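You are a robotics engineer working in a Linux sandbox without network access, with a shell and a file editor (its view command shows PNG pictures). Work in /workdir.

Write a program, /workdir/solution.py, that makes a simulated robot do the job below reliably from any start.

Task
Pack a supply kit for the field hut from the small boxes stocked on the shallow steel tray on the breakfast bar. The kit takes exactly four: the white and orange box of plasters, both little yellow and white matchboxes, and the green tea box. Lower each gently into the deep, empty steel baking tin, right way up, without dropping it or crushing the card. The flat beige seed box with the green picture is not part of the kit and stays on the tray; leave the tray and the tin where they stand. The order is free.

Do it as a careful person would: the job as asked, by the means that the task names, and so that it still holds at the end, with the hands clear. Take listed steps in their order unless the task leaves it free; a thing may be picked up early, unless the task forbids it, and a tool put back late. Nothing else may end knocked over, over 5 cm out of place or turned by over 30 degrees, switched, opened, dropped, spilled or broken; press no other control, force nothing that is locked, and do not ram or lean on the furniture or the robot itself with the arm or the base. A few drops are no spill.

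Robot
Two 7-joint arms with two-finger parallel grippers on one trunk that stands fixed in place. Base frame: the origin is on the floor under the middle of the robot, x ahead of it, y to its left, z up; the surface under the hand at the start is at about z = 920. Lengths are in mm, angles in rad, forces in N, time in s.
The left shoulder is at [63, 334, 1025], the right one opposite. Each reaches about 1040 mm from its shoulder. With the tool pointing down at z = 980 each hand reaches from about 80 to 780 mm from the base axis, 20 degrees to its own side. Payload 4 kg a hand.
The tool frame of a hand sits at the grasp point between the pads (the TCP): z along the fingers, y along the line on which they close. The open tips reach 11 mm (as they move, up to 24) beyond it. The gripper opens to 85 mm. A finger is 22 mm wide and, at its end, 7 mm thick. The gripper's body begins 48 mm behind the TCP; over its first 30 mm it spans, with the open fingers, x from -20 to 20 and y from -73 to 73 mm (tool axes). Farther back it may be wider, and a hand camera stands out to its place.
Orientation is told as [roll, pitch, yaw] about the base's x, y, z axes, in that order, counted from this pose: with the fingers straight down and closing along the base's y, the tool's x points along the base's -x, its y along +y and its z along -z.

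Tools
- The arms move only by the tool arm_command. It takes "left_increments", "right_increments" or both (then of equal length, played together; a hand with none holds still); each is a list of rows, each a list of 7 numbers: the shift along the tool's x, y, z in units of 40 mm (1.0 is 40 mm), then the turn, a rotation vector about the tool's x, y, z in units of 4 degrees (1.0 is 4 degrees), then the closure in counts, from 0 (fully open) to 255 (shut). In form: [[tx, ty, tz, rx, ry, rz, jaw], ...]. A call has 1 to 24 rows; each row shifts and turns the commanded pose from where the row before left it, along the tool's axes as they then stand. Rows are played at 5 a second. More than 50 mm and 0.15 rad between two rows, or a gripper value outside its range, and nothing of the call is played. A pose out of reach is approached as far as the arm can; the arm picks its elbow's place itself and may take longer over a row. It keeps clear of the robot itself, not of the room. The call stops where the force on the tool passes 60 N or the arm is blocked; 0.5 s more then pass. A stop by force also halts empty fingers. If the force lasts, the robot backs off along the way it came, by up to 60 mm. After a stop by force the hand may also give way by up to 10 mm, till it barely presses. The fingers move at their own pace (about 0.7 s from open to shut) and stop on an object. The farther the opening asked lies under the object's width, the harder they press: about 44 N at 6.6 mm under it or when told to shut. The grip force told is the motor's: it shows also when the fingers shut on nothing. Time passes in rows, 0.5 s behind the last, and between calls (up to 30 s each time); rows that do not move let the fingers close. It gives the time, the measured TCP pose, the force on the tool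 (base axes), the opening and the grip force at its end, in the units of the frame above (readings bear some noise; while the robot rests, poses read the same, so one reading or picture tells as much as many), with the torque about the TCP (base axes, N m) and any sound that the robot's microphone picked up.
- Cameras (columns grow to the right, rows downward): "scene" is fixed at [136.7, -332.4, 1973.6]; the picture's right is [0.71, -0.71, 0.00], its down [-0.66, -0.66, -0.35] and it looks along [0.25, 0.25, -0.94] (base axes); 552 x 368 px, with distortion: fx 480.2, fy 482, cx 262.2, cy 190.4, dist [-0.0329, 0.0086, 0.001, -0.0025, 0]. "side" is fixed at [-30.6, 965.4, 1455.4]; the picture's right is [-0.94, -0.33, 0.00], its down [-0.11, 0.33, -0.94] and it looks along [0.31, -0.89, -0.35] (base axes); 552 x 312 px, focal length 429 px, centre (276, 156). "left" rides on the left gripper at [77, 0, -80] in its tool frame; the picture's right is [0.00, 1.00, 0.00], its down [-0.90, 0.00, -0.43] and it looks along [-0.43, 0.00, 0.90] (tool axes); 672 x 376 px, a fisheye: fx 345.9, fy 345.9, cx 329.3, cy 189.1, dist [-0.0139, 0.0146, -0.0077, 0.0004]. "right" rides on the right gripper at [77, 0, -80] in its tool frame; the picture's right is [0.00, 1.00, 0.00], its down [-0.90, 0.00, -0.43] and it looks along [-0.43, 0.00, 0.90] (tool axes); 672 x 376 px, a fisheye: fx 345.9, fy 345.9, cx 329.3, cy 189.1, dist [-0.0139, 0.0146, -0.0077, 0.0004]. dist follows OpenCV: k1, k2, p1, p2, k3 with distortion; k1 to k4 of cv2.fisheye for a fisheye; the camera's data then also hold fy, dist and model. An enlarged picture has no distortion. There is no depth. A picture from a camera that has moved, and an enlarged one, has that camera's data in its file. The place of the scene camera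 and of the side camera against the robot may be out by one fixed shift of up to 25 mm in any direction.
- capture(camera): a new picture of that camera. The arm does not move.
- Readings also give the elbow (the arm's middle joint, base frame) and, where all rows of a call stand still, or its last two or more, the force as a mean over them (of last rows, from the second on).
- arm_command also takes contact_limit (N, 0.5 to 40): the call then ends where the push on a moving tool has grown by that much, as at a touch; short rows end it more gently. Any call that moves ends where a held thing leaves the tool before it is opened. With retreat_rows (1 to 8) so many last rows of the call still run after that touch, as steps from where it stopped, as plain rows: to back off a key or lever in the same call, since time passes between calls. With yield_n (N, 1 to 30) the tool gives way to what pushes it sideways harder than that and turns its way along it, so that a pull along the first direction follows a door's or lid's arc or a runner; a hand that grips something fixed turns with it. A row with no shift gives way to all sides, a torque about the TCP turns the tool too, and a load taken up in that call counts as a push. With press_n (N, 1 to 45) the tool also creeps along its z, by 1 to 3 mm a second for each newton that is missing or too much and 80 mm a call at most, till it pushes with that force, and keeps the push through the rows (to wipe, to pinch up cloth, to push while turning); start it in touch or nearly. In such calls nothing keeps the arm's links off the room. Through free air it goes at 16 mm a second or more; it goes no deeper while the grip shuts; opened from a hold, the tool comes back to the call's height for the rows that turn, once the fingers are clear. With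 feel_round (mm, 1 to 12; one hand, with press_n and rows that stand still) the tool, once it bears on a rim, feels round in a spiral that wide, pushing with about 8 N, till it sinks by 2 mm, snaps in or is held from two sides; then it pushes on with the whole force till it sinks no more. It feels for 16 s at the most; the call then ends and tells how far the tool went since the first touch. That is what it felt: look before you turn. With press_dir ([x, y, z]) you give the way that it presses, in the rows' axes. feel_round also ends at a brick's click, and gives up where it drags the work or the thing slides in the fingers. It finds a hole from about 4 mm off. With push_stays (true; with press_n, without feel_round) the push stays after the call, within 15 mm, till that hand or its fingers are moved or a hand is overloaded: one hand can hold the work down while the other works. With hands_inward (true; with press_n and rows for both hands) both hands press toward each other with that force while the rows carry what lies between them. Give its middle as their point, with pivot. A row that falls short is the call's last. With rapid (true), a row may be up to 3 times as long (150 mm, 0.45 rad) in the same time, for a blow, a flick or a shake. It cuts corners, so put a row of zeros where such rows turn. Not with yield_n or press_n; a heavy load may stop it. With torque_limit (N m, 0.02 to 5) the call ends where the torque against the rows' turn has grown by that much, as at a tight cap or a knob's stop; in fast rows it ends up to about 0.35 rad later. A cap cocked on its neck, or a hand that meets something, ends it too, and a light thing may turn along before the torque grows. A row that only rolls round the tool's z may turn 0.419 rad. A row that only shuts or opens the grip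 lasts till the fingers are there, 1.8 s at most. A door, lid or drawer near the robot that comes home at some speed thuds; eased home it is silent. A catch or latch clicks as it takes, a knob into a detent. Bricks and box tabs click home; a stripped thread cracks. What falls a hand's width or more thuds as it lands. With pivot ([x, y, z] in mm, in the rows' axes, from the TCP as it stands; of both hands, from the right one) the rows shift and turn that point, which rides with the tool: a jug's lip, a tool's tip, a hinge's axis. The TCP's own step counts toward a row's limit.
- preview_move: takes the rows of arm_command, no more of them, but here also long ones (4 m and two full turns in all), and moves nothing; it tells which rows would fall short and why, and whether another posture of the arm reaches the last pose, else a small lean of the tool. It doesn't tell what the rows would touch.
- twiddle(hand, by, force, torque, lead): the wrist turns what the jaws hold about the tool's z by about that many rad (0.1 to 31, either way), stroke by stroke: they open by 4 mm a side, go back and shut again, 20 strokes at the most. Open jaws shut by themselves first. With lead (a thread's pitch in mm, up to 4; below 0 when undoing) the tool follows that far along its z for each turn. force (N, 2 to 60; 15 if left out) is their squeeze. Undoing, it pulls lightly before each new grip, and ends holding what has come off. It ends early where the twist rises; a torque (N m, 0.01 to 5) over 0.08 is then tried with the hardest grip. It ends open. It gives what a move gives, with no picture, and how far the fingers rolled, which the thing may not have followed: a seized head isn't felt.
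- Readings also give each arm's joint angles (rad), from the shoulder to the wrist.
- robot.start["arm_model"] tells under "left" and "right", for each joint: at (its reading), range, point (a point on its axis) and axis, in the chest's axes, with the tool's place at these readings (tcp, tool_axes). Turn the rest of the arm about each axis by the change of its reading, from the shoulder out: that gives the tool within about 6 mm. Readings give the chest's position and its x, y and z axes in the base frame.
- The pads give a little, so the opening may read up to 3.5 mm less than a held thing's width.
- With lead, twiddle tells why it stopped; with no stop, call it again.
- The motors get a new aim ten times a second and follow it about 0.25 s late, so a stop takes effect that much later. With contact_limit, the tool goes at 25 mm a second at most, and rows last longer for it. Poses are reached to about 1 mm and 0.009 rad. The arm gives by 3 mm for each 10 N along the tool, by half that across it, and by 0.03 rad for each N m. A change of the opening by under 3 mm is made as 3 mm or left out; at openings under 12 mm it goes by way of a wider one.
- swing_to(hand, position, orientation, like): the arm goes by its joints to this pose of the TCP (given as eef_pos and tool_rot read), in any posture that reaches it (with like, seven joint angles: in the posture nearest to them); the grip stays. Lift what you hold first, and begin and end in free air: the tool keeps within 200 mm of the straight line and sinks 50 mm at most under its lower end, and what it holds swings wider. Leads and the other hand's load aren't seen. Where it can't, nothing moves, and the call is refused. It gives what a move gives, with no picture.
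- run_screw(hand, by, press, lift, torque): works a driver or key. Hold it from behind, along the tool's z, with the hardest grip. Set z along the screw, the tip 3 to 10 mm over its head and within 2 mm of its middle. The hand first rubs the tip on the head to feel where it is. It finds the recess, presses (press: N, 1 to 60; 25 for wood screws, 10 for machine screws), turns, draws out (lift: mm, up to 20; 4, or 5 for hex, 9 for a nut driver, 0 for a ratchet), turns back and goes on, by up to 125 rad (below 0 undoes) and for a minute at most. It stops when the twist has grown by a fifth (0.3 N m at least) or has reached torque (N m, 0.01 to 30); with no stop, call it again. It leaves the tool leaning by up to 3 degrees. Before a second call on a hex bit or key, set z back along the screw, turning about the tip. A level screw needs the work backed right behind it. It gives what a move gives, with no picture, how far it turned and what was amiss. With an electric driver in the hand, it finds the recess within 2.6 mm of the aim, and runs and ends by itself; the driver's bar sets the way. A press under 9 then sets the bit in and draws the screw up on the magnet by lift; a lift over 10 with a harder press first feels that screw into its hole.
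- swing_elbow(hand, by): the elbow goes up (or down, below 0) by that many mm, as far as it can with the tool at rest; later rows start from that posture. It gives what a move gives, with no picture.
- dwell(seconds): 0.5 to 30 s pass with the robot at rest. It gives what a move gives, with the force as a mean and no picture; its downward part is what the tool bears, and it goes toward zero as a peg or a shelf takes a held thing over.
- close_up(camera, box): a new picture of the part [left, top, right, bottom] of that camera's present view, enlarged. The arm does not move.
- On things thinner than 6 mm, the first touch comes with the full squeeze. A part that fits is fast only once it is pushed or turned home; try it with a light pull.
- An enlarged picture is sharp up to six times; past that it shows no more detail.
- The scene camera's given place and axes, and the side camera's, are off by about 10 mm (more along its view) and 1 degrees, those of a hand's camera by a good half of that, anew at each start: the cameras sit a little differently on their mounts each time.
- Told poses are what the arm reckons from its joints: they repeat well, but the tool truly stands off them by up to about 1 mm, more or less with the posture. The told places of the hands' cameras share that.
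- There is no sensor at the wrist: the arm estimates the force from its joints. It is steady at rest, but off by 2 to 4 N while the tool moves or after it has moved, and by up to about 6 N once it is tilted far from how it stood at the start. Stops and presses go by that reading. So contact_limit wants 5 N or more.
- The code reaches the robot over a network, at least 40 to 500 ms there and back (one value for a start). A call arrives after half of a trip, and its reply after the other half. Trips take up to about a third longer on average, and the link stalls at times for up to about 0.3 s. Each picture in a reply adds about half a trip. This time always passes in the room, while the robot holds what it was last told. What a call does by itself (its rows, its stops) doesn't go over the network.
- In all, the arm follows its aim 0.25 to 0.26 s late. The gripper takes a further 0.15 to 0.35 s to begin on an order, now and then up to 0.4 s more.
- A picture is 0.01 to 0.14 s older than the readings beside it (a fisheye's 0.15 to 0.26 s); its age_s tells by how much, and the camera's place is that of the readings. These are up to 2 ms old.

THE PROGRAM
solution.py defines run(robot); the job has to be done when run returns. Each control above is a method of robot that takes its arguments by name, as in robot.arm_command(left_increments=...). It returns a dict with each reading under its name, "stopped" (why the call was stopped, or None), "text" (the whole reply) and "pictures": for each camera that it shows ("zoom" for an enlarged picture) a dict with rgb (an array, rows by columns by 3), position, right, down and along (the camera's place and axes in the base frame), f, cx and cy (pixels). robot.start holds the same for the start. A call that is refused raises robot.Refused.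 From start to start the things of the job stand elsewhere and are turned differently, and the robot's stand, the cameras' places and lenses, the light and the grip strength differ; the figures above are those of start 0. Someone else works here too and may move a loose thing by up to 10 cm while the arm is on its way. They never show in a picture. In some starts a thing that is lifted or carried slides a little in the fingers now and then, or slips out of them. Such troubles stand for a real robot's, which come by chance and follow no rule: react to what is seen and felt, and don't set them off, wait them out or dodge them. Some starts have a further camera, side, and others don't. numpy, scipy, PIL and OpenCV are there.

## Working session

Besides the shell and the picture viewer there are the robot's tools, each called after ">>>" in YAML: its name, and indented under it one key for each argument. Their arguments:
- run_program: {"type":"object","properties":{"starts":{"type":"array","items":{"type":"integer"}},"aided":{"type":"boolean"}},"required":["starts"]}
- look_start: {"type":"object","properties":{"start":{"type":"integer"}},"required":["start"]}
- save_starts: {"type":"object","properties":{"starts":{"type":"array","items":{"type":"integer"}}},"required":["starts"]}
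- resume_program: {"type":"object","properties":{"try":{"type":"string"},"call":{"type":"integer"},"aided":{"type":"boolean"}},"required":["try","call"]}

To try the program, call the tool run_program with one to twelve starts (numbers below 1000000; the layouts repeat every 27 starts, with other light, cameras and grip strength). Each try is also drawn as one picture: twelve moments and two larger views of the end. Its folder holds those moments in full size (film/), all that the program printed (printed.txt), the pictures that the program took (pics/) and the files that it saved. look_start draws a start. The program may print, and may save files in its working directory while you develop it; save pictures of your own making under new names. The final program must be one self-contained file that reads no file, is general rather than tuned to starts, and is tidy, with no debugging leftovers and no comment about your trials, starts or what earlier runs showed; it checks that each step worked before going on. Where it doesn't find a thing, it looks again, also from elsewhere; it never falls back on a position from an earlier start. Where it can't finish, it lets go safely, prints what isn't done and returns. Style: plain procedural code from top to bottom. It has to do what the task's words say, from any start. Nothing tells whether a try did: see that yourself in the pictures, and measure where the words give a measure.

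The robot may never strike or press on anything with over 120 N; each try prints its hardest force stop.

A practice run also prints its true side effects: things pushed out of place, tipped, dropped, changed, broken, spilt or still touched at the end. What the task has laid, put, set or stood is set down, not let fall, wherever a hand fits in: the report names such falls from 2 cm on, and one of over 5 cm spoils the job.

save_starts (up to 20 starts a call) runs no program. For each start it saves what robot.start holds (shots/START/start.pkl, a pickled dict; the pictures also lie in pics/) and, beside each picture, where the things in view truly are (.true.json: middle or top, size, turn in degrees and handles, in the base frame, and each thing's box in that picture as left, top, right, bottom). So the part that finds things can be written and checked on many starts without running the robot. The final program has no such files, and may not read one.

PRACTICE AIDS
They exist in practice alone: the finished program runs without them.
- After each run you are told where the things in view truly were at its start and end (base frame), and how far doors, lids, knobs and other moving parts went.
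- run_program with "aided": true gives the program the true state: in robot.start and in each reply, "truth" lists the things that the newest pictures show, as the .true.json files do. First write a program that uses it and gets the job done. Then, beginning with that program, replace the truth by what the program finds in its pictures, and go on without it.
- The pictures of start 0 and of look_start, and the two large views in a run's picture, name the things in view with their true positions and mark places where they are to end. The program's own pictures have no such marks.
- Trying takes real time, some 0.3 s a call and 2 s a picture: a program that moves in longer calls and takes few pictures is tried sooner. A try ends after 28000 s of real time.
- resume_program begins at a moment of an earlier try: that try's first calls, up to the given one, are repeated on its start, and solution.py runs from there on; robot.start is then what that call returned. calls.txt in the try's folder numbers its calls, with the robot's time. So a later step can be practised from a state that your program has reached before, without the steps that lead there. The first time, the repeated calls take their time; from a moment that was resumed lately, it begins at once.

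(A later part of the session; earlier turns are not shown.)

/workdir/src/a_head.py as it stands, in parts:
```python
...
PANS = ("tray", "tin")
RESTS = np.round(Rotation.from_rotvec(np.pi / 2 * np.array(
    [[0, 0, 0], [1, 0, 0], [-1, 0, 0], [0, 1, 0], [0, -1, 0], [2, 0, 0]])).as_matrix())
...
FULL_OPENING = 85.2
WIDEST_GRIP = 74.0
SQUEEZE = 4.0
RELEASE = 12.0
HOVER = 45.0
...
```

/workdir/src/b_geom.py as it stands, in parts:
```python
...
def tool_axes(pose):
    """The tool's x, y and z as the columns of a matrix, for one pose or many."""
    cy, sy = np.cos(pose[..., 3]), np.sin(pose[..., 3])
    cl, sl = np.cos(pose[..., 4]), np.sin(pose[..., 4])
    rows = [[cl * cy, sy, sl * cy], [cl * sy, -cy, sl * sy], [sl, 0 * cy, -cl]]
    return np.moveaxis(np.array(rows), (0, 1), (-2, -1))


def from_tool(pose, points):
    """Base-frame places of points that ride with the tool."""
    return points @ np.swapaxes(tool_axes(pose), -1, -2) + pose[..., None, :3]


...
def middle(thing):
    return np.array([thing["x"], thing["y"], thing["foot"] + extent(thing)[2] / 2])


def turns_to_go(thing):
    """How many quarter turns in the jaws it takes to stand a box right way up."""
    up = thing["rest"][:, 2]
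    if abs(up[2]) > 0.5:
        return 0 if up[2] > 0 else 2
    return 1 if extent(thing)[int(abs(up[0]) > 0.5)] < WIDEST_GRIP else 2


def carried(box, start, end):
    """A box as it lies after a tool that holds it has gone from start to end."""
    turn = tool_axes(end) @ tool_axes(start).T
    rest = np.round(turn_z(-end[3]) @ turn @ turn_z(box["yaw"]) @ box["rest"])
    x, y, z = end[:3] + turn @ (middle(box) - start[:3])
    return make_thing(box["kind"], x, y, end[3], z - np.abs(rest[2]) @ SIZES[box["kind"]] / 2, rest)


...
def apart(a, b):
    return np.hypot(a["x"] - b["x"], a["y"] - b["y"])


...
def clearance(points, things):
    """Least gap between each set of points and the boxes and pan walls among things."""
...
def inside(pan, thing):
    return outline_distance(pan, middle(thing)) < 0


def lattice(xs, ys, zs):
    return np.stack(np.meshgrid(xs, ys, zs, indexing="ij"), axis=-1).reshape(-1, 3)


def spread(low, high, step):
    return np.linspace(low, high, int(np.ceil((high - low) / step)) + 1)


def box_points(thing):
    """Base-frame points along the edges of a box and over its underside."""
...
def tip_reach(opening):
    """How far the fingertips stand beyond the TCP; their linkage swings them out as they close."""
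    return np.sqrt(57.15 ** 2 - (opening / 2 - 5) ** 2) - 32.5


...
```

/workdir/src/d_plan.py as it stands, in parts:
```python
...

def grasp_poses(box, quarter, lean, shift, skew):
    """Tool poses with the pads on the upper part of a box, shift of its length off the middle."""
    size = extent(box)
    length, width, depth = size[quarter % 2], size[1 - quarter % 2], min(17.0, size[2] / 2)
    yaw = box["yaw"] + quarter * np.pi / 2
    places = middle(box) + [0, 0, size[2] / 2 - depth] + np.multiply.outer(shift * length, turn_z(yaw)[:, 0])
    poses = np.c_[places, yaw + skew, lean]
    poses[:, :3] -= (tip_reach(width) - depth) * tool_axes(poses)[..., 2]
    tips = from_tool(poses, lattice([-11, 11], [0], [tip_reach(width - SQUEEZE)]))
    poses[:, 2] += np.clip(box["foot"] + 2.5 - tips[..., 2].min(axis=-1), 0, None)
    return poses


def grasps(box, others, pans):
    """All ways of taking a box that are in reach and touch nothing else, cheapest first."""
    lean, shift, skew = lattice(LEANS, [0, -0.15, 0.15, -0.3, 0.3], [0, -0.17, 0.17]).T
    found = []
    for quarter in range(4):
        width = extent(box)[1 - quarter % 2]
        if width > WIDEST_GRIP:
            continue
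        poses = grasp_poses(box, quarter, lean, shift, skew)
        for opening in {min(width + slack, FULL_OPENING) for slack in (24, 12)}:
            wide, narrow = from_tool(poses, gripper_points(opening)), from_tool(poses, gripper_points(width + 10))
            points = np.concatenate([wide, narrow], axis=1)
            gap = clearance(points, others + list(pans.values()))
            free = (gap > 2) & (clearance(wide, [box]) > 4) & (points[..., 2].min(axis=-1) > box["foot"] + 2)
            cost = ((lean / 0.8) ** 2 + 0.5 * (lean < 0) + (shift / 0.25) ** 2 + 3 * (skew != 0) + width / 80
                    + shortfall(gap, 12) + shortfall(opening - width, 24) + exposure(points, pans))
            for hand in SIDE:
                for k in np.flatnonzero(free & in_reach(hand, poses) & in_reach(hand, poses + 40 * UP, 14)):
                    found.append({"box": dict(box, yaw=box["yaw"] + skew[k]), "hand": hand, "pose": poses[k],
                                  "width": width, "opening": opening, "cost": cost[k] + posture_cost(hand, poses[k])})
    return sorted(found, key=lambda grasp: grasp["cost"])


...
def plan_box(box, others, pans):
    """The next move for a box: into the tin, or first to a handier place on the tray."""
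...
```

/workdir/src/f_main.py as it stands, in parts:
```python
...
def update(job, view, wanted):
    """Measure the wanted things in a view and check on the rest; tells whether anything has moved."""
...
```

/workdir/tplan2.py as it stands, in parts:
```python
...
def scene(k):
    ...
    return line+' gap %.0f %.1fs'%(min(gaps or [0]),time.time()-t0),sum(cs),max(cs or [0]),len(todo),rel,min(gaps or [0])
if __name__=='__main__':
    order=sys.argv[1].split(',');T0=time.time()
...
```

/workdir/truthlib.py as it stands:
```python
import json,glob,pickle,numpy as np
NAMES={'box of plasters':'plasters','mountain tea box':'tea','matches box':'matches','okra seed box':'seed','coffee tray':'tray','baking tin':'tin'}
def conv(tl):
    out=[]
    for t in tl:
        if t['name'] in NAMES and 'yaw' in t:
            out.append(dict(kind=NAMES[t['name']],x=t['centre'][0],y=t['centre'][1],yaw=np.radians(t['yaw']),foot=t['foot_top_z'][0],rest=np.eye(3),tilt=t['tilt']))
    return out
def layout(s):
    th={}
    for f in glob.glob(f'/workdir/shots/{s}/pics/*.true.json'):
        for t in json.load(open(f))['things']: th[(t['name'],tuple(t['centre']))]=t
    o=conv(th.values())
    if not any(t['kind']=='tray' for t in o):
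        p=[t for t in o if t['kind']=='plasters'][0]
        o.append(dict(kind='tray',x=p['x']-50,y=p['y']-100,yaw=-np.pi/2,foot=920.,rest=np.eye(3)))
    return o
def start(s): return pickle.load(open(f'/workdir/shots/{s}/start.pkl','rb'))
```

>>> run_program:
  starts: [0,30,48,11,49,22]
  aided: true

```text
start 0: the program ran to its end; ended at 292 s after 102 calls; force stops 0; side effects: none; picture: runs/009_start0/film.png
truly, at the start (base frame, mm): box of plasters middle [436.0, 180.0, 976.0], turned -90.0 degrees; baking tin middle [416.0, -379.0, 945.0], turned -108.0 degrees; matches box middle [336.0, 180.0, 932.0], turned -90.0 degrees; matches box middle [336.0, 80.0, 932.0], turned -90.0 degrees; mountain tea box middle [436.0, 0.0, 959.0], turned -90.0 degrees; coffee tray middle [386.0, 80.0, 930.0], turned -90.0 degrees; okra seed box middle [336.0, -20.0, 930.0], turned -90.0 degrees
truly, at the end (base frame, mm): box of plasters middle [439.0, -451.0, 976.0], turned 161.0 degrees; baking tin middle [416.0, -379.0, 945.0], turned -108.0 degrees; matches box middle [374.0, -402.0, 932.0], turned 162.0 degrees; matches box middle [393.0, -483.0, 932.0], turned -18.0 degrees; mountain tea box middle [427.0, -346.0, 959.0], turned 161.0 degrees; ballpoint pen middle [349.0, -732.0, 924.0], turned -130.0 degrees; biscuit tin lid middle [655.0, -685.0, 1021.0], turned to -0.0 degrees (shut 0.0, open 110.0)
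truly, parts that move: biscuit tin lid turns from 0 (shut) to 110 (open) degrees: -0 at the start, -0 to -0 on the way, -0 at the end; rear van wheels turns from 0 (shut) to 360 (open) degrees: -0 at the start, -0 to -0 on the way, -0 at the end; front van wheels turns from 0 (shut) to 360 (open) degrees: -0 at the start, -0 to -0 on the way, -0 at the end
The kit is packed.

start 30: the program ran to its end; ended at 334 s after 106 calls; force stops 0; side effects: none; picture: runs/009_start30/film.png
truly, at the start (base frame, mm): box of plasters middle [642.0, 184.0, 976.0], turned -90.0 degrees; baking tin middle [438.0, -294.0, 945.0], turned 120.0 degrees; matches box middle [542.0, 184.0, 932.0], turned -90.0 degrees; matches box middle [542.0, 84.0, 932.0], turned -90.0 degrees; mountain tea box middle [642.0, 4.0, 959.0], turned -90.0 degrees; okra seed box middle [542.0, -16.0, 930.0], turned -90.0 degrees; coffee tray middle [592.0, 84.0, 930.0], turned -90.0 degrees
truly, at the end (base frame, mm): box of plasters middle [445.0, -400.0, 976.0], turned 120.0 degrees; baking tin middle [438.0, -294.0, 945.0], turned 120.0 degrees; matches box middle [498.0, -286.0, 932.0], turned -60.0 degrees; matches box middle [468.0, -345.0, 932.0], turned -60.0 degrees; mountain tea box middle [394.0, -264.0, 959.0], turned -60.0 degrees; ballpoint pen middle [399.0, -632.0, 924.0], turned -130.0 degrees
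truly, parts that move: biscuit tin lid turns from 0 (shut) to 110 (open) degrees: -0 at the start, -0 to -0 on the way, -0 at the end; front van wheels turns from 0 (shut) to 360 (open) degrees: -0 at the start, -0 to -0 on the way, -0 at the end; rear van wheels turns from 0 (shut) to 360 (open) degrees: -0 at the start, -0 to -0 on the way, -0 at the end
The kit is packed.

start 48: the program ran to its end; ended at 286 s after 102 calls; force stops 0; side effects: none; picture: runs/009_start48/film.png
truly, at the start (base frame, mm): box of plasters middle [692.0, 99.0, 976.0], turned -90.0 degrees; baking tin middle [474.0, -354.0, 945.0], turned -92.0 degrees; matches box middle [592.0, 99.0, 932.0], turned -90.0 degrees; matches box middle [592.0, -1.0, 932.0], turned -90.0 degrees; mountain tea box middle [692.0, -81.0, 959.0], turned -90.0 degrees; coffee tray middle [642.0, -1.0, 930.0], turned -90.0 degrees; okra seed box middle [592.0, -101.0, 930.0], turned -90.0 degrees
truly, at the end (base frame, mm): box of plasters middle [529.0, -416.0, 976.0], turned 103.0 degrees; baking tin middle [474.0, -354.0, 945.0], turned -92.0 degrees; matches box middle [438.0, -389.0, 932.0], turned 178.0 degrees; matches box middle [481.0, -461.0, 932.0], turned -2.0 degrees; mountain tea box middle [487.0, -319.0, 959.0], turned 178.0 degrees; ballpoint pen middle [449.0, -732.0, 924.0], turned -130.0 degrees
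truly, parts that move: biscuit tin lid turns from 0 (shut) to 110 (open) degrees: -0 at the start, -0 to -0 on the way, -0 at the end; front van wheels turns from 0 (shut) to 360 (open) degrees: -0 at the start, -0 to -0 on the way, -0 at the end; rear van wheels turns from 0 (shut) to 360 (open) degrees: -0 at the start, -0 to -0 on the way, -0 at the end
The kit is packed.

start 11: the program ran to its end; ended at 326 s after 127 calls; force stops 0; side effects: none; picture: runs/009_start11/film.png
truly, at the start (base frame, mm): box of plasters middle [759.0, 180.0, 976.0], turned -90.0 degrees; baking tin middle [634.0, -303.0, 945.0], turned -53.0 degrees; matches box middle [659.0, 180.0, 932.0], turned -90.0 degrees; matches box middle [659.0, 80.0, 932.0], turned -90.0 degrees; mountain tea box middle [759.0, 0.0, 959.0], turned -90.0 degrees; okra seed box middle [659.0, -20.0, 930.0], turned -90.0 degrees; coffee tray middle [709.0, 80.0, 930.0], turned -90.0 degrees
truly, at the end (base frame, mm): box of plasters middle [556.0, -260.0, 976.0], turned -143.0 degrees; baking tin middle [634.0, -303.0, 945.0], turned -53.0 degrees; matches box middle [716.0, -315.0, 932.0], turned -143.0 degrees; matches box middle [675.0, -376.0, 932.0], turned -142.0 degrees; mountain tea box middle [637.0, -286.0, 959.0], turned -143.0 degrees; ballpoint pen middle [449.0, -732.0, 924.0], turned -130.0 degrees
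truly, parts that move: front van wheels turns from 0 (shut) to 360 (open) degrees: -0 at the start, -0 to -0 on the way, -0 at the end; biscuit tin lid turns from 0 (shut) to 110 (open) degrees: -0 at the start, -0 to -0 on the way, -0 at the end; rear van wheels turns from 0 (shut) to 360 (open) degrees: -0 at the start, -0 to -0 on the way, -0 at the end
The kit is packed.

start 49: the program ran to its end; ended at 310 s after 112 calls; force stops 0; side effects: none; picture: runs/009_start49/film.png
truly, at the start (base frame, mm): box of plasters middle [707.0, 280.0, 976.0], turned -90.0 degrees; baking tin middle [607.0, -179.0, 945.0], turned 3.0 degrees; matches box middle [607.0, 280.0, 932.0], turned -90.0 degrees; matches box middle [607.0, 180.0, 932.0], turned -90.0 degrees; mountain tea box middle [707.0, 100.0, 959.0], turned -90.0 degrees; okra seed box middle [607.0, 80.0, 930.0], turned -90.0 degrees; coffee tray middle [657.0, 180.0, 930.0], turned -90.0 degrees
truly, at the end (base frame, mm): box of plasters middle [664.0, -107.0, 976.0], turned 3.0 degrees; baking tin middle [607.0, -179.0, 945.0], turned 3.0 degrees; matches box middle [691.0, -162.0, 932.0], turned 168.0 degrees; matches box middle [545.0, -123.0, 932.0], turned -177.0 degrees; mountain tea box middle [588.0, -203.0, 959.0], turned 4.0 degrees; ballpoint pen middle [349.0, -632.0, 924.0], turned -130.0 degrees; biscuit tin lid middle [655.0, -585.0, 1021.0], turned to -0.0 degrees (shut 0.0, open 110.0)
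truly, parts that move: biscuit tin lid turns from 0 (shut) to 110 (open) degrees: -0 at the start, -0 to -0 on the way, -0 at the end; front van wheels turns from 0 (shut) to 360 (open) degrees: -0 at the start, -0 to -0 on the way, -0 at the end; rear van wheels turns from 0 (shut) to 360 (open) degrees: -0 at the start, -0 to -0 on the way, -0 at the end
The kit is packed.

start 22: the program ran to its end; ended at 295 s after 104 calls; force stops 0; side effects: none; picture: runs/009_start22/film.png
truly, at the start (base frame, mm): box of plasters middle [707.0, 280.0, 976.0], turned -90.0 degrees; baking tin middle [607.0, -179.0, 945.0], turned 3.0 degrees; matches box middle [607.0, 280.0, 932.0], turned -90.0 degrees; matches box middle [607.0, 180.0, 932.0], turned -90.0 degrees; mountain tea box middle [707.0, 100.0, 959.0], turned -90.0 degrees; okra seed box middle [607.0, 80.0, 930.0], turned -90.0 degrees
truly, at the end (base frame, mm): box of plasters middle [699.0, -107.0, 976.0], turned 3.0 degrees; baking tin middle [607.0, -179.0, 945.0], turned 3.0 degrees; matches box middle [702.0, -162.0, 932.0], turned 153.0 degrees; matches box middle [618.0, -134.0, 932.0], turned -177.0 degrees; mountain tea box middle [588.0, -202.0, 959.0], turned 3.0 degrees; ballpoint pen middle [349.0, -632.0, 924.0], turned -130.0 degrees; biscuit tin lid middle [655.0, -585.0, 1021.0], turned to -0.0 degrees (shut 0.0, open 110.0)
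truly, parts that move: biscuit tin lid turns from 0 (shut) to 110 (open) degrees: -0 at the start, -0 to -0 on the way, -0 at the end; front van wheels turns from 0 (shut) to 360 (open) degrees: -0 at the start, -0 to -0 on the way, -0 at the end; rear van wheels turns from 0 (shut) to 360 (open) degrees: -0 at the start, -0 to -0 on the way, -0 at the end
The kit is packed.
```

```bash
cd /workdir && cat > logsum.py <<'EOF'
import sys,glob,re,numpy as np
for d in sorted(glob.glob(f'runs/{sys.argv[1]}_start*')):
    L=open(d+'/log.txt').read().split('\n');out=[];started=False;errs=[]
    for l in L:
        s=l.strip()
        if s.startswith('PLAN'):
            started=True;m=re.search(r"\('(\w+)', '(\w+)'.*\(([\d.]+)\)\)$",s)
            out.append(f"\n    {s.split()[1]}{' '+re.search(r'tip.',s).group(0) if ' tip' in s else ''}:{m.group(1)[0]}>{m.group(2)} c{m.group(3)}" if m else f"\n    {s.split()[1]}:NONE")
        elif s.startswith('MOUNT') and 'None' in s: out.append('MOUNT-NONE')
        elif s.startswith('UNWIND') and len(out)+started>0: out.append('UNWIND')
        elif s.startswith('REACH'): out.append('REACHFAIL')
        elif not started: continue
        elif s.startswith('TAKE F'): out.append('TAKEFAIL')
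        elif s.startswith('LOWER'): out.append('L'+s.split()[1])
        elif s.startswith('FIND'): out.append('['+s+']')
        elif s.startswith('MOVED'): out.append('MOVED')
        elif s.startswith(('want','CHANGED')):
            e=re.search(r'ERR ([\d.]+)',s);e=float(e.group(1)) if e else -1;w=s.split()
            if w[0]=='CHANGED' or w[1]=='UNSEEN' or e>3: out.append(f"({w[0][0]}{'' if w[1]=='seen' else '-UNSEEN'} {w[2]} e{e})")
            else: out.append(f'{e}')
        elif s.startswith(('T baking','T coffee','T okra')): out.append('<<'+s+'>>')
        elif s.startswith('T ') and int(s.split()[-1])>3: out.append('tilt'+s.split()[-1])
        elif 'stopped' in s and 'changed by as much' not in s: out.append('STOP:'+s[s.index('stopped'):][:70])
        elif s.startswith('Traceback'): out.append('CRASH')
    print(d[5:],L[-2],' '.join(out))
EOF
python3 logsum.py 009
```

```text
009_start0 real time 706 cpu 97 
    matc:r>tin c0.8 1.0 1.0 L0.2 0.3 
    matc:r>tin c1.3 1.3 1.1 L1.1 0.3 
    tea:r>tin c1.7 1.0 1.2 L0.4 0.6 
    plas:r>tin c0.8 1.1 1.4 L-0.1 1.0 0.2
009_start11 real time 747 cpu 103 
    matc:r>tin c0.9 0.5 0.3 L0.5 0.7 
    matc:r>tin c1.8 0.5 0.1 L0.4 1.1 
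    tea:r>tray c5.1 0.8 0.9 L2.1 1.1 MOVED 0.9 
    tea:r>tin c2.3 1.1 0.9 L1.7 0.1 
    plas:l>tin c3.1 1.9 1.1 L1.2 2.5 2.9 (w matc e3.2)
009_start22 real time 647 cpu 101 
    matc:l>tin c1.4 1.9 1.8 L0.4 1.2 
    matc:l>tin c1.5 2.0 1.2 L0.6 0.9 
    tea:l>tin c2.2 1.8 2.2 L0.7 1.7 
    plas:l>tin c1.3 2.2 1.6 L-0.1 1.8 2.0
009_start30 real time 772 cpu 102 
    matc:r>tin c1.0 0.5 0.1 L0.2 0.3 
    matc:r>tin c1.5 0.5 0.6 L0.3 0.5 
    tea:l>tin c2.1 1.6 1.3 L1.0 1.9 
    plas:r>tin c1.2 0.6 0.4 L0.8 0.9 0.8
009_start48 real time 706 cpu 99 
    matc:r>tin c0.9 0.6 0.9 L1.0 0.8 
    matc:r>tin c1.3 0.9 0.8 L0.2 1.0 
    tea:r>tin c2.1 1.5 0.7 L1.1 0.2 
    plas:r>tin c2.2 0.9 1.1 L0.1 1.3 0.4
009_start49 real time 698 cpu 98 
    matc:l>tin c1.4 0.5 0.4 MOVED TAKEFAIL 
    matc:l>tin c2.2 0.6 1.0 L1.2 0.7 
    matc:l>tin c1.4 1.4 1.5 L-0.5 0.5 
    tea:l>tin c2.3 0.5 0.6 L1.0 0.8 
    plas:l>tin c1.2 0.8 1.2 L-1.1 2.1 0.6
```

View /workdir/runs/009_start11/film.png

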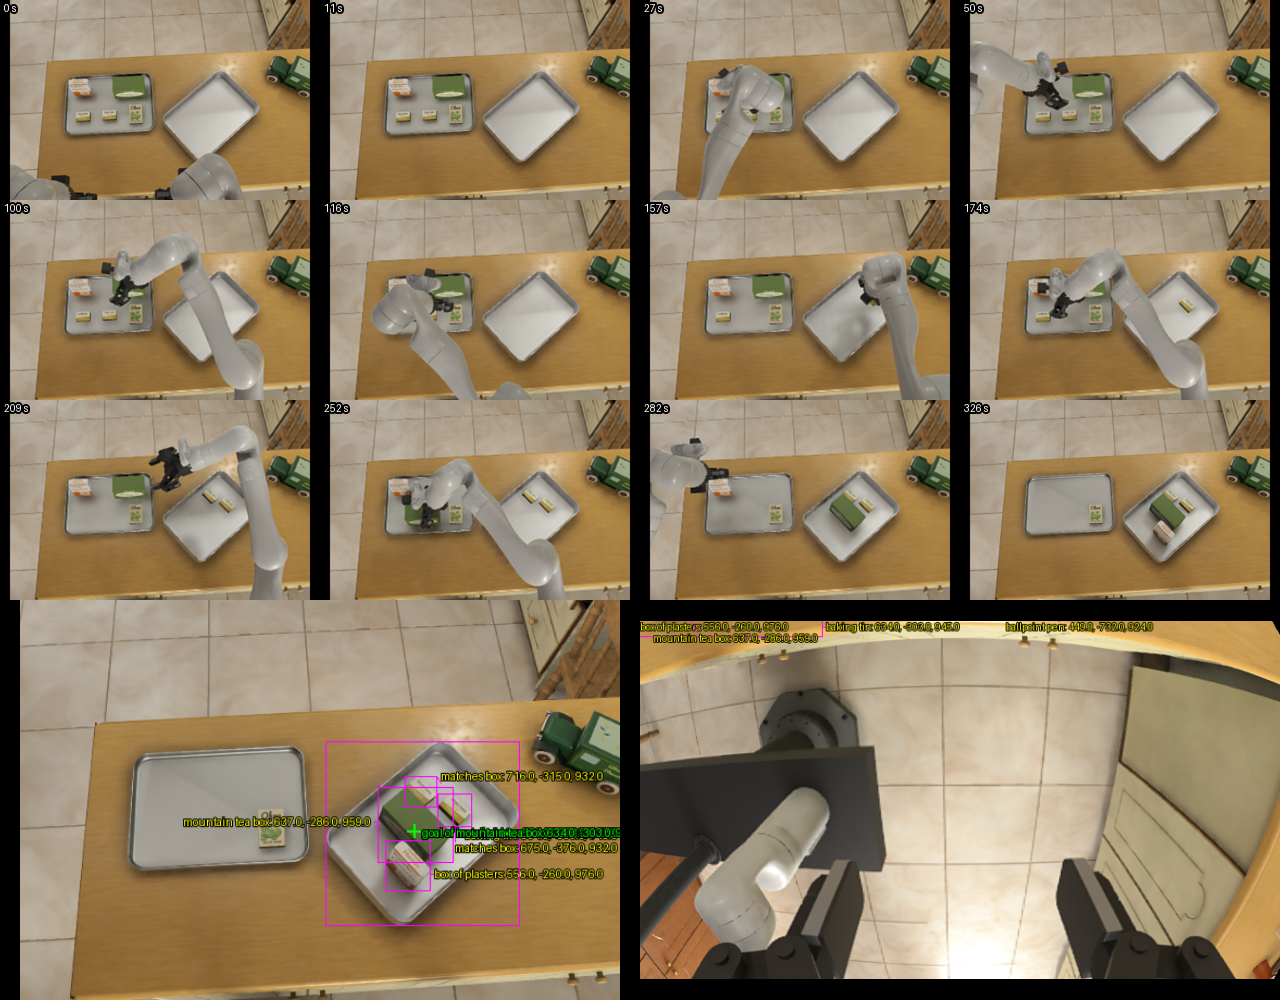

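```bash
cd /workdir && cut -c1-200 runs/009_start11/log.txt | sed -n '/PLAN tea/,$p' | head -120
```

```text
PLAN tea 759.5,-0.4,-89 s3389 v0.99 c0.92 o0.57 ERR 0.6 ('right', 'tray', array([759.74, -19.92, 978.09,   7.87,   0.96]), array([654.94,  71.93, 978.09,   1.56,   0.96]), np.float64(60.0), np.float64
   #66 209.3 r n=12 [740.0, -92.7, 1091.3] F[-2.4, -2.2, 4.2] w83.6 g0.0  
   #67 capture right
       want seen tea 758.5,0.6,-90 s3694 v1.00 c0.94 o0.72 ERR 0.8
   #68 212.2 r n=6 [758.9, -19.9, 1040.4] F[-2.6, 0.2, 3.5] w83.6 g0.1  
   #69 capture right
       want seen tea 758.8,-0.9,-90 s2592 v0.83 c0.91 o0.76 ERR 0.9
   #70 216.6 r n=13 [758.9, -20.4, 977.3] F[-1.4, -0.4, 3.9] w83.6 g0.1  
   #71 capture right
   #72 218.2 r n=1 [759.3, -20.8, 980.1] F[-0.5, -1.5, 8.5] w65.3 g25.1  
      T mountain [759.0, 7.0, 959.0] -90.0 0
TAKE ok
   #73 220.2 r n=6 [758.8, -20.8, 1017.4] F[-2.3, -1.1, 2.8] w64.8 g24.1  
      T mountain [759.0, 7.0, 996.0] -90.0 0
   #74 222.4 r n=8 [654.8, 72.3, 1019.8] F[-1.9, -1.0, 3.5] w64.8 g23.2  
      T mountain [655.0, 100.0, 998.0] -90.0 0
   #75 capture right
   #76 224.5 r n=6 [655.1, 71.7, 991.4] F[-1.9, -2.3, 3.7] w64.8 g23.1  
      T mountain [655.0, 99.0, 970.0] -90.0 0
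   #77 227.0 r n=11 [655.5, 71.8, 980.2] F[-2.6, -0.3, 4.5] w64.4 g22.4 stopped in row 9 (right hand): the force on the tool changed by as much as was asked; the commanded pose now l 
      T mountain [656.0, 100.0, 959.0] -90.0 0
LOWER 2.1
   #78 228.2 r n=1 [655.5, 71.9, 980.1] F[-2.8, -0.3, 4.0] w72.1 g0.1  
   #79 230.0 r n=6 [655.0, 72.2, 1039.5] F[-1.9, -0.6, 3.5] w72.1 g0.0  
   #80 231.8 r n=6 [655.0, -1.4, 1090.3] F[-1.0, -1.5, 4.0] w72.1 g0.1  
   #81 capture right
       want seen tea 654.9,100.1,90 s3881 v1.00 c0.96 o0.68 ERR 1.1
       MOVED
   #82 237.1 r n=18 [596.8, -305.3, 1189.2] F[0.2, 0.2, 0.7] w85.2 g0.2  
   #83 238.5 r n=4 [595.5, -305.8, 1187.5] F[-0.2, 0.4, 1.5] w85.2 g0.0  
   #84 capture right
       want seen tin 634.5,-303.8,127 s12671 v0.86 c0.99 o0.77 ERR 0.9
PLAN tea 654.9,100.1,90 s3881 v1.00 c0.96 o0.68 ERR 1.1 ('right', 'tin', array([654.89,  99.3 , 978.71,   1.56,   0.44]), array([ 635.81, -287.91,  978.71,    6.93,    0.44]), np.float64(60.0), np.flo
   #85 243.7 r n=17 [629.1, 49.7, 1119.9] F[0.1, -0.7, 3.9] w85.2 g0.0  
   #86 capture right
       want seen tea 655.1,99.4,90 s3730 v1.00 c0.94 o0.77 ERR 1.1
   #87 246.6 r n=6 [653.4, 98.3, 1039.2] F[-0.8, -1.8, 1.8] w85.2 g0.0  
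   #88 capture right
       want seen tea 655.4,99.4,90 s3145 v0.95 c0.94 o0.66 ERR 0.9
   #89 249.1 r n=4 [654.0, 98.1, 1039.4] F[-1.1, -1.8, 2.2] w85.2 g0.0  
   #90 252.2 r n=13 [654.8, 98.1, 979.4] F[-1.1, -1.3, 3.4] w85.2 g0.0  
   #91 capture right
   #92 253.7 r n=1 [654.8, 97.9, 980.1] F[-1.8, -1.4, 3.4] w58.8 g12.5  
      T mountain [655.0, 100.0, 959.0] -90.0 0
TAKE ok
   #93 255.9 r n=7 [648.8, 95.4, 1049.2] F[-0.7, -1.5, 0.5] w58.8 g11.1  
      T mountain [649.0, 98.0, 1028.0] -90.0 0
   #94 259.9 r n=17 [637.6, -288.0, 1051.3] F[-0.5, -0.1, 0.0] w58.8 g11.4  
      T mountain [639.0, -287.0, 1030.0] -143.0 0
   #95 capture right
      T mountain [639.0, -286.0, 1030.0] -143.0 0
   #96 263.4 r n=12 [635.5, -287.6, 992.2] F[0.8, -0.8, 2.1] w58.8 g11.5  
      T mountain [637.0, -286.0, 971.0] -143.0 0
   #97 265.8 r n=11 [635.7, -287.5, 980.4] F[-0.7, -0.7, 1.9] w58.8 g11.3 stopped in row 9 (right hand): the force on the tool changed by as much as was asked; the commanded pose now l 
      T mountain [637.0, -286.0, 959.0] -143.0 0
LOWER 1.7
   #98 267.1 r n=1 [635.7, -287.5, 980.4] F[-0.7, -0.6, 1.6] w72.1 g0.0  
   #99 268.9 r n=6 [634.9, -288.2, 1039.3] F[-1.8, 0.1, 2.0] w72.1 g0.0  
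   #100 270.8 r n=6 [606.1, -310.3, 1120.3] F[-0.3, -1.1, 2.5] w72.1 g0.0  
   #101 capture right
       want seen tea 637.1,-286.0,37 s3657 v1.00 c0.94 o0.71 ERR 0.1
PLAN plas 759.0,178.9,-90 s608 v1.00 c0.81 o0.62 ERR 1.1 ('left', 'tin', array([ 759.63,  178.88, 1010.65,    6.28,    0.44]), array([ 557.53, -259.12, 1010.65,    5.36,    0.44]), np.float64(72.0), 8
   #102 276.8 r n=17 [259.0, -619.3, 1199.5] F[0.7, -0.1, 0.6] w72.1 g0.1  
   #103 281.6 l n=21 [721.6, 179.1, 1155.6] F[1.0, -0.2, 0.3] w85.2 g0.1  
   #104 capture left
       want seen plas 760.5,181.1,-89 s269 v1.00 c0.53 o0.72 ERR 1.9
   #105 284.4 l n=6 [761.5, 181.9, 1074.2] F[-0.5, 0.1, 1.0] w85.2 g0.1  
   #106 capture left
       want seen plas 760.0,180.4,-90 s174 v1.00 c0.58 o0.60 ERR 1.1
   #107 286.8 l n=4 [761.1, 180.2, 1074.1] F[0.7, -0.5, -0.5] w85.2 g0.0  
   #108 290.0 l n=13 [760.0, 179.8, 1010.6] F[1.0, 0.1, -0.9] w85.2 g0.0  
   #109 capture left
   #110 291.5 l n=1 [759.7, 179.9, 1011.8] F[1.0, 0.6, 1.0] w70.7 g11.0  
      T box of p [759.0, 179.0, 977.0] -90.0 0
TAKE ok
   #111 293.6 l n=7 [760.0, 179.8, 1081.5] F[0.5, -0.4, 0.6] w70.7 g11.0  
      T box of p [760.0, 179.0, 1046.0] -90.0 0
   #112 298.4 l n=21 [556.4, -258.1, 1081.6] F[-0.8, 1.0, -0.8] w70.7 g10.8  
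      T box of p [556.0, -259.0, 1046.0] -143.0 0
   #113 capture left
      T box of p [556.0, -259.0, 1047.0] -143.0 0
   #114 301.9 l n=12 [557.8, -259.5, 1024.2] F[0.4, 1.3, -0.5] w70.7 g10.8  
      T box of p [557.0, -260.0, 989.0] -143.0 0
   #115 304.6 l n=11 [557.7, -259.0, 1011.9] F[0.7, 0.9, 0.4] w70.7 g10.9 stopped in row 10 (left hand): the force on the tool changed by as much as was asked; the commanded pose now l 
      T box of p [557.0, -260.0, 977.0] -143.0 0
LOWER 1.2
   #116 305.8 l n=1 [556.9, -259.6, 1011.9] F[0.8, 1.2, 0.3] w84.0 g0.0  
      T box of p [556.0, -260.0, 976.0] -143.0 0
   #117 307.8 l n=7 [557.0, -259.6, 1073.6] F[-0.6, 0.1, -0.7] w84.0 g0.1  
   #118 309.7 l n=6 [532.2, -225.9, 1155.6] F[0.4, 0.4, 0.0] w84.0 g0.0  
   #119 capture left
       want seen plas 558.0,-258.4,-53 s278 v1.00 c0.81 o0.68 ERR 2.5
   #120 312.1 l n=5 [553.9, -214.6, 1159.9] F[-0.4, 0.4, 0.7] w84.0 g0.1  
   #121 313.5 l n=4 [554.0, -215.3, 1159.2] F[-0.4, 0.6, -0.4] w84.0 g0.1  
   #122 capture left
       want seen tin 636.5,-301.5,127 s11819 v0.84 c0.98 o0.84 ERR 2.9
   #123 316.6 l n=6 [639.6, -238.7, 1108.3] F[0.5, 0.2, 0.2] w84.0 g0.1  
   #124 capture left
       want seen matc 718.9,-313.7,37 s663 v1.00 c0.89 o0.65 ERR 3.2
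   #125 322.9 l n=24 [301.3, 524.5, 1186.3] F[0.4, -1.2, -0.4] w84.0 g0.0  
   #126 324.7 l n=6 [258.4, 619.9, 1197.0] F[0.0, -0.3, -0.9] w84.0 g0.0  
   #127 326.1 l n=4 [260.5, 619.2, 1199.5] F[-0.5, 0.6, -1.8] w84.0 g0.1  
real time 747 cpu 103
```

```bash
cd /workdir && python3 - <<'EOF'
def sub(p,old,new):
    s=open(p).read();assert s.count(old)==1,(p,old,s.count(old));open(p,'w').write(s.replace(old,new))
sub('src/d_plan.py','''        poses = grasp_poses(box, quarter, lean, shift, skew)
''','''        poses = grasp_poses(box, quarter, lean, shift, skew)
        knuckles = from_tool(poses, lattice(spread(-20, 20, 5), [0], [tip_reach(width) - PAD_LENGTH]))
''')
sub('src/d_plan.py','''            free = (gap > 2) & (clearance(wide, [box]) > 4) & (points[..., 2].min(axis=-1) > box["foot"] + 2)
''','''            free = (gap > 2) & (points[..., 2].min(axis=-1) > box["foot"] + 2)
            free &= (clearance(wide, [box]) > 4) & (clearance(knuckles, [box]) > 0)
''')
sub('src/a_head.py','WIDEST_GRIP = 74.0\n','WIDEST_GRIP = 74.0\nPAD_LENGTH = 42.0\n')
EOF
python3 tplan2.py m,t,p 0 162 | cut -c1-150
cat > tplan3.py <<'EOF'
from tplan2 import *
def fall(k):
    rng,pans,boxes=scene(k%54);rng=np.random.default_rng(k+1000);kind=sys.argv[1]
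    kit=sorted([b for b in boxes if b['kind']!='seed'],key=lambda b:('mtp'.index(b['kind'][0]),apart(b,pans['tin'])))
    for b in kit:
        if b['kind'][0]==kind:break
        for _ in range(3):
            p=plan_box(b,[x for x in boxes if x is not b],pans);b.update(carried(p['box'],p['pose'],p['place']))
            if p['target']=='tin':break
    O=[x for x in boxes if x is not b];r=int(rng.choice(eval(sys.argv[2])))
    while True:
        s=rng.uniform(-.2,1.2);c=middle(pans['tray'])*(1-s)+middle(pans['tin'])*s+rng.normal(size=3)*50
        b.update(x=c[0],y=c[1],yaw=rng.uniform(0,7),rest=RESTS[r]);where=[n for n in PANS if inside(pans[n],b)]
        b['foot']=924 if where else 920
        if b['x']>330 and b['x']<780 and clearance(box_points(b),O+list(pans.values()))>3 and all(clearance(box_points(x),[b])>3 for x in O):break
    line=f'{k} r{r} {where} {b["x"]:.0f},{b["y"]:.0f} ';t0=time.time()
    for _ in range(5):
        p=plan_box(b,O,pans)
        if p is None:return line+f'NONE grasps {len(grasps(b,O,pans))} tip{turns_to_go(b)}',0,where
        line+=f"|{p['hand'][0]}{np.degrees(p['pose'][4]):.0f}>{np.degrees(p['place'][4]):.0f} w{p['width']:.0f} {p['cost']:.1f} {p['target']}"
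        b.update(carried(p['box'],p['pose'],p['place']))
        if p['target']=='tin' and turns_to_go(b)==0:return line+' %.0fs'%(time.time()-t0),1,where
    return line+' LOOP',0,where
if __name__=='__main__':
    R=Pool(2).map(fall,range(int(sys.argv[3])),1)
    for r in R:print(r[0])
    print('ok',sum(r[1] for r in R),'of',len(R))
EOF
python3 tplan3.py p '[1,2]' 40
```

```text
 11 *|m l25 w53 5.7>|m r15 w53 0.9|m r35 w36 1.8| tea NONE |p l35 w72 3.0| tea NONE  gap 14 4.3s FAIL
 38 |m r15 w53 0.9|m r35 w36 2.0| tea NONE |p l35 w72 3.0| tea NONE  gap 14 2.4s FAIL
 65 *|m r25 w53 1.0|m r35 w36 1.6| tea NONE |p l25 w72 2.8| tea NONE  gap 24 2.7s FAIL
 67 |m r0 w53 0.8*|m l25 w36 6.5>|m l35 w36 1.7|t r0 w60 2.0|p l15 w26 2.3 gap 15 6.3s 
 92 |m r15 w53 1.0|m r35 w36 1.9| tea NONE |p l25 w72 2.9| tea NONE  gap 19 3.2s FAIL
 99 |m r0 w53 1.0*|m l25 w36 7.7>|m l25 w36 1.8|t r0 w60 2.6|p r15 w26 0.6 gap 11 8.2s 
119 |m r15 w53 0.9|m r35 w36 2.0| tea NONE *|p l35 w72 2.7| tea NONE  gap 13 2.1s FAIL
133 |m l25 w36 1.7*|m l35 w36 8.2>|m l35 w36 1.7|t l15 w60 3.5|p l15 w26 4.4 gap 5 5.8s 
146 |m r15 w53 0.9|m l15 w36 1.5| tea NONE |p l25 w72 2.4| tea NONE  gap 13 1.7s FAIL
151 |m r15 w53 1.0*|m l25 w36 6.5>|m r15 w36 1.2|t l15 w60 2.0|p l15 w26 1.7 gap 17 5.3s 
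['m', 't', 'p'] cost 6.79 fails 6 relays 24 gap<12: 23 gap<18: 135  268smultiprocessing.pool.RemoteTraceback: 
"""
Traceback (most recent call last):
  File "/workdir/tplan3.py", line 8, in fall
    p=plan_box(b,[x for x in boxes if x is not b],pans);b.update(carried(p['box'],p['pose'],p['place']))
                                                                         ~^^^^^^^
TypeError: 'NoneType' object is not subscriptable
"""

The above exception was the direct cause of the following exception:

Traceback (most recent call last):
  File "/workdir/tplan3.py", line 25, in <module>
    R=Pool(2).map(fall,range(int(sys.argv[3])),1)
TypeError: 'NoneType' object is not subscriptable
```

```bash
cd /workdir && python3 - <<'EOF'
def sub(p,old,new):
    s=open(p).read();assert s.count(old)==1,(p,old,s.count(old));open(p,'w').write(s.replace(old,new))
f='src/d_plan.py'
sub(f,'''        knuckles = from_tool(poses, lattice(spread(-20, 20, 5), [0], [tip_reach(width) - PAD_LENGTH]))
''','')
sub(f,'''(clearance(wide, [box]) > 4) & (clearance(knuckles, [box]) > 0)''','''(clearance(wide, [box]) > 4) & ~too_deep(box, width, poses)''')
sub(f,'''def grasp_poses(''','''def too_deep(box, width, poses):
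    """Whether a box reaches past the pads to where the fingers' linkage would pinch it."""
    return clearance(from_tool(poses, lattice(spread(-20, 20, 5), [0], [tip_reach(width) - PAD_LENGTH])), [box]) < 0


def grasp_poses(''')
sub(f,'''    tips = from_tool(poses, lattice([-11, 11]''','''    for _ in range(4):
        poses[:, :3] -= 3 * too_deep(box, width, poses)[:, None] * tool_axes(poses)[..., 2]
    tips = from_tool(poses, lattice([-11, 11]''')
EOF
python3 tplan2.py m,t,p 0 162 | cut -c1-150
python3 tplan3.py p '[1,2]' 40
```

```text
 11 *|m l25 w53 5.7>|m r15 w53 0.9|m r35 w36 1.8|t l35 w60 6.0>|t r25 w60 1.8|p l25 w72 3.2 gap 14 5.0s 
 38 |m r15 w53 0.9|m r35 w36 2.0|t l35 w60 6.0>|t r25 w60 1.8|p l25 w72 3.2 gap 14 4.3s 
 65 *|m r25 w53 1.0|m r35 w36 1.6|t l35 w60 6.0>|t r25 w60 2.1|p l15 w72 3.1 gap 17 5.5s 
 67 |m r0 w53 0.8*|m l25 w36 6.5>|m l35 w36 1.7|t r0 w60 2.0|p r25 w26 1.0 gap 15 5.8s 
 92 |m r15 w53 1.0|m r35 w36 1.9|t l35 w60 5.6>|t r15 w60 2.0|p r55 w72 3.7 gap 9 7.7s 
 99 |m r0 w53 1.0*|m l25 w36 7.7>|m l25 w36 1.8|t r0 w60 2.6|p r15 w26 0.6 gap 11 7.9s 
119 |m r15 w53 0.9|m r35 w36 2.0|t r35 w60 5.8>|t r25 w60 1.8*|p l25 w72 2.9 gap 13 3.5s 
133 |m l25 w36 1.7*|m l35 w36 8.2>|m l35 w36 1.7|t l25 w60 2.8|p l35 w26 1.6 gap 16 6.8s 
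146 |m r15 w53 0.9|m l15 w36 1.5|t r35 w60 5.9>|t r25 w60 2.0|p l25 w72 2.4 gap 13 2.9s 
151 |m r15 w53 1.0*|m l25 w36 6.5>|m r15 w36 1.2|t l15 w60 2.0|p l35 w26 1.4 gap 17 5.8s 
['m', 't', 'p'] cost 6.25 fails 0 relays 12 gap<12: 15 gap<18: 135  253s
0 r1 [] 468,-149 |l-15>75 w72 6.6 tray|r0>0 w26 1.2 tin 2s
1 r2 ['tray'] 558,239 NONE grasps 82 tip1
2 r2 ['tray'] 613,375 NONE grasps 58 tip1
3 r1 ['tray'] 612,172 |l-15>75 w72 5.1 tray|l25>25 w26 1.0 tin 2s
4 r2 ['tray'] 603,181 |l-15>75 w72 4.0 tray|r35>35 w26 1.7 tin 3s
5 r1 ['tray'] 582,125 |l-15>75 w72 4.5 tray|r35>35 w26 1.3 tin 3s
6 r2 ['tray'] 566,251 NONE grasps 70 tip1
7 r1 [] 550,-88 |r-15>75 w72 6.2 tray|r15>15 w26 0.6 tin 2s
8 r1 ['tray'] 417,183 |r-15>75 w72 5.9 tray|r0>0 w26 0.8 tin 2s
9 r2 ['tray'] 537,106 |l-15>75 w72 3.7 tin 1s
10 r2 ['tray'] 454,129 |r-15>75 w72 3.8 tray|r0>0 w26 0.8 tin 3s
11 r1 ['tray'] 703,94 |l-15>75 w72 4.2 tray|l25>25 w26 2.1 tin 3s
12 r2 ['tray'] 698,83 NONE grasps 62 tip1
13 r1 [] 498,-130 NONE grasps 0 tip1
14 r2 [] 653,-191 NONE grasps 0 tip1
15 r2 ['tray'] 441,108 |r-15>75 w72 4.5 tray|r0>0 w26 0.6 tin 3s
16 r2 [] 602,-143 |r-15>75 w72 6.1 tray|r15>15 w26 1.2 tin 2s
17 r2 ['tray'] 585,69 |l-15>75 w72 4.1 tray|r25>25 w26 0.8 tin 2s
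18 r2 ['tray'] 429,97 |r-15>75 w72 3.4 tray|r0>0 w26 0.5 tin 3s
19 r1 ['tray'] 440,125 |l-15>75 w72 3.8 tin 0s
20 r2 ['tray'] 521,109 |r-15>75 w72 3.5 tray|r0>0 w26 0.6 tin 3s
21 r1 ['tray'] 649,-1 NONE grasps 122 tip1
22 r2 [] 467,142 |r-15>75 w72 9.2 tray|r25>25 w26 0.8 tin 3s
23 r1 ['tray'] 484,47 |l-15>75 w72 5.2 tray|r15>15 w26 1.1 tin 2s
24 r2 [] 743,-98 NONE grasps 62 tip1
25 r2 [] 726,30 NONE grasps 14 tip1
26 r2 ['tray'] 486,153 |l-15>75 w72 4.3 tin 1s
27 r2 ['tray'] 398,93 |r-15>75 w72 4.6 tray|r0>0 w26 1.2 tin 5s
28 r2 [] 506,-70 |r-15>75 w72 4.4 tray|r15>15 w26 0.7 tin 3s
29 r2 ['tray'] 662,328 |l-15>75 w72 4.6 tray|l0>0 w26 0.6 tin 1s
30 r1 [] 395,7 |r-15>75 w72 9.5 tray|r15>15 w26 0.6 tin 4s
31 r2 ['tray'] 568,177 |r-15>75 w72 5.1 tray|r15>15 w26 1.2 tin 2s
32 r1 ['tray'] 630,22 |l-15>75 w72 5.5 tray|r35>35 w26 1.3 tin 4s
33 r2 ['tray'] 507,238 |l-15>75 w72 5.9 tray|l15>15 w26 0.9 tin 2s
34 r2 ['tray'] 608,254 |l-15>75 w72 3.9 tray|r35>35 w26 1.1 tin 2s
35 r1 ['tray'] 518,37 |l-15>75 w72 4.3 tin 1s
36 r1 ['tray'] 579,125 |l-15>75 w72 6.8 tray|r0>0 w26 0.5 tin 5s
37 r1 ['tray'] 515,88 |r-15>75 w72 4.1 tray|r0>0 w26 0.8 tin 3s
38 r1 ['tray'] 732,106 NONE grasps 54 tip1
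39 r2 ['tray'] 686,155 |l-15>75 w72 4.3 tin 0s
ok 30 of 40
```

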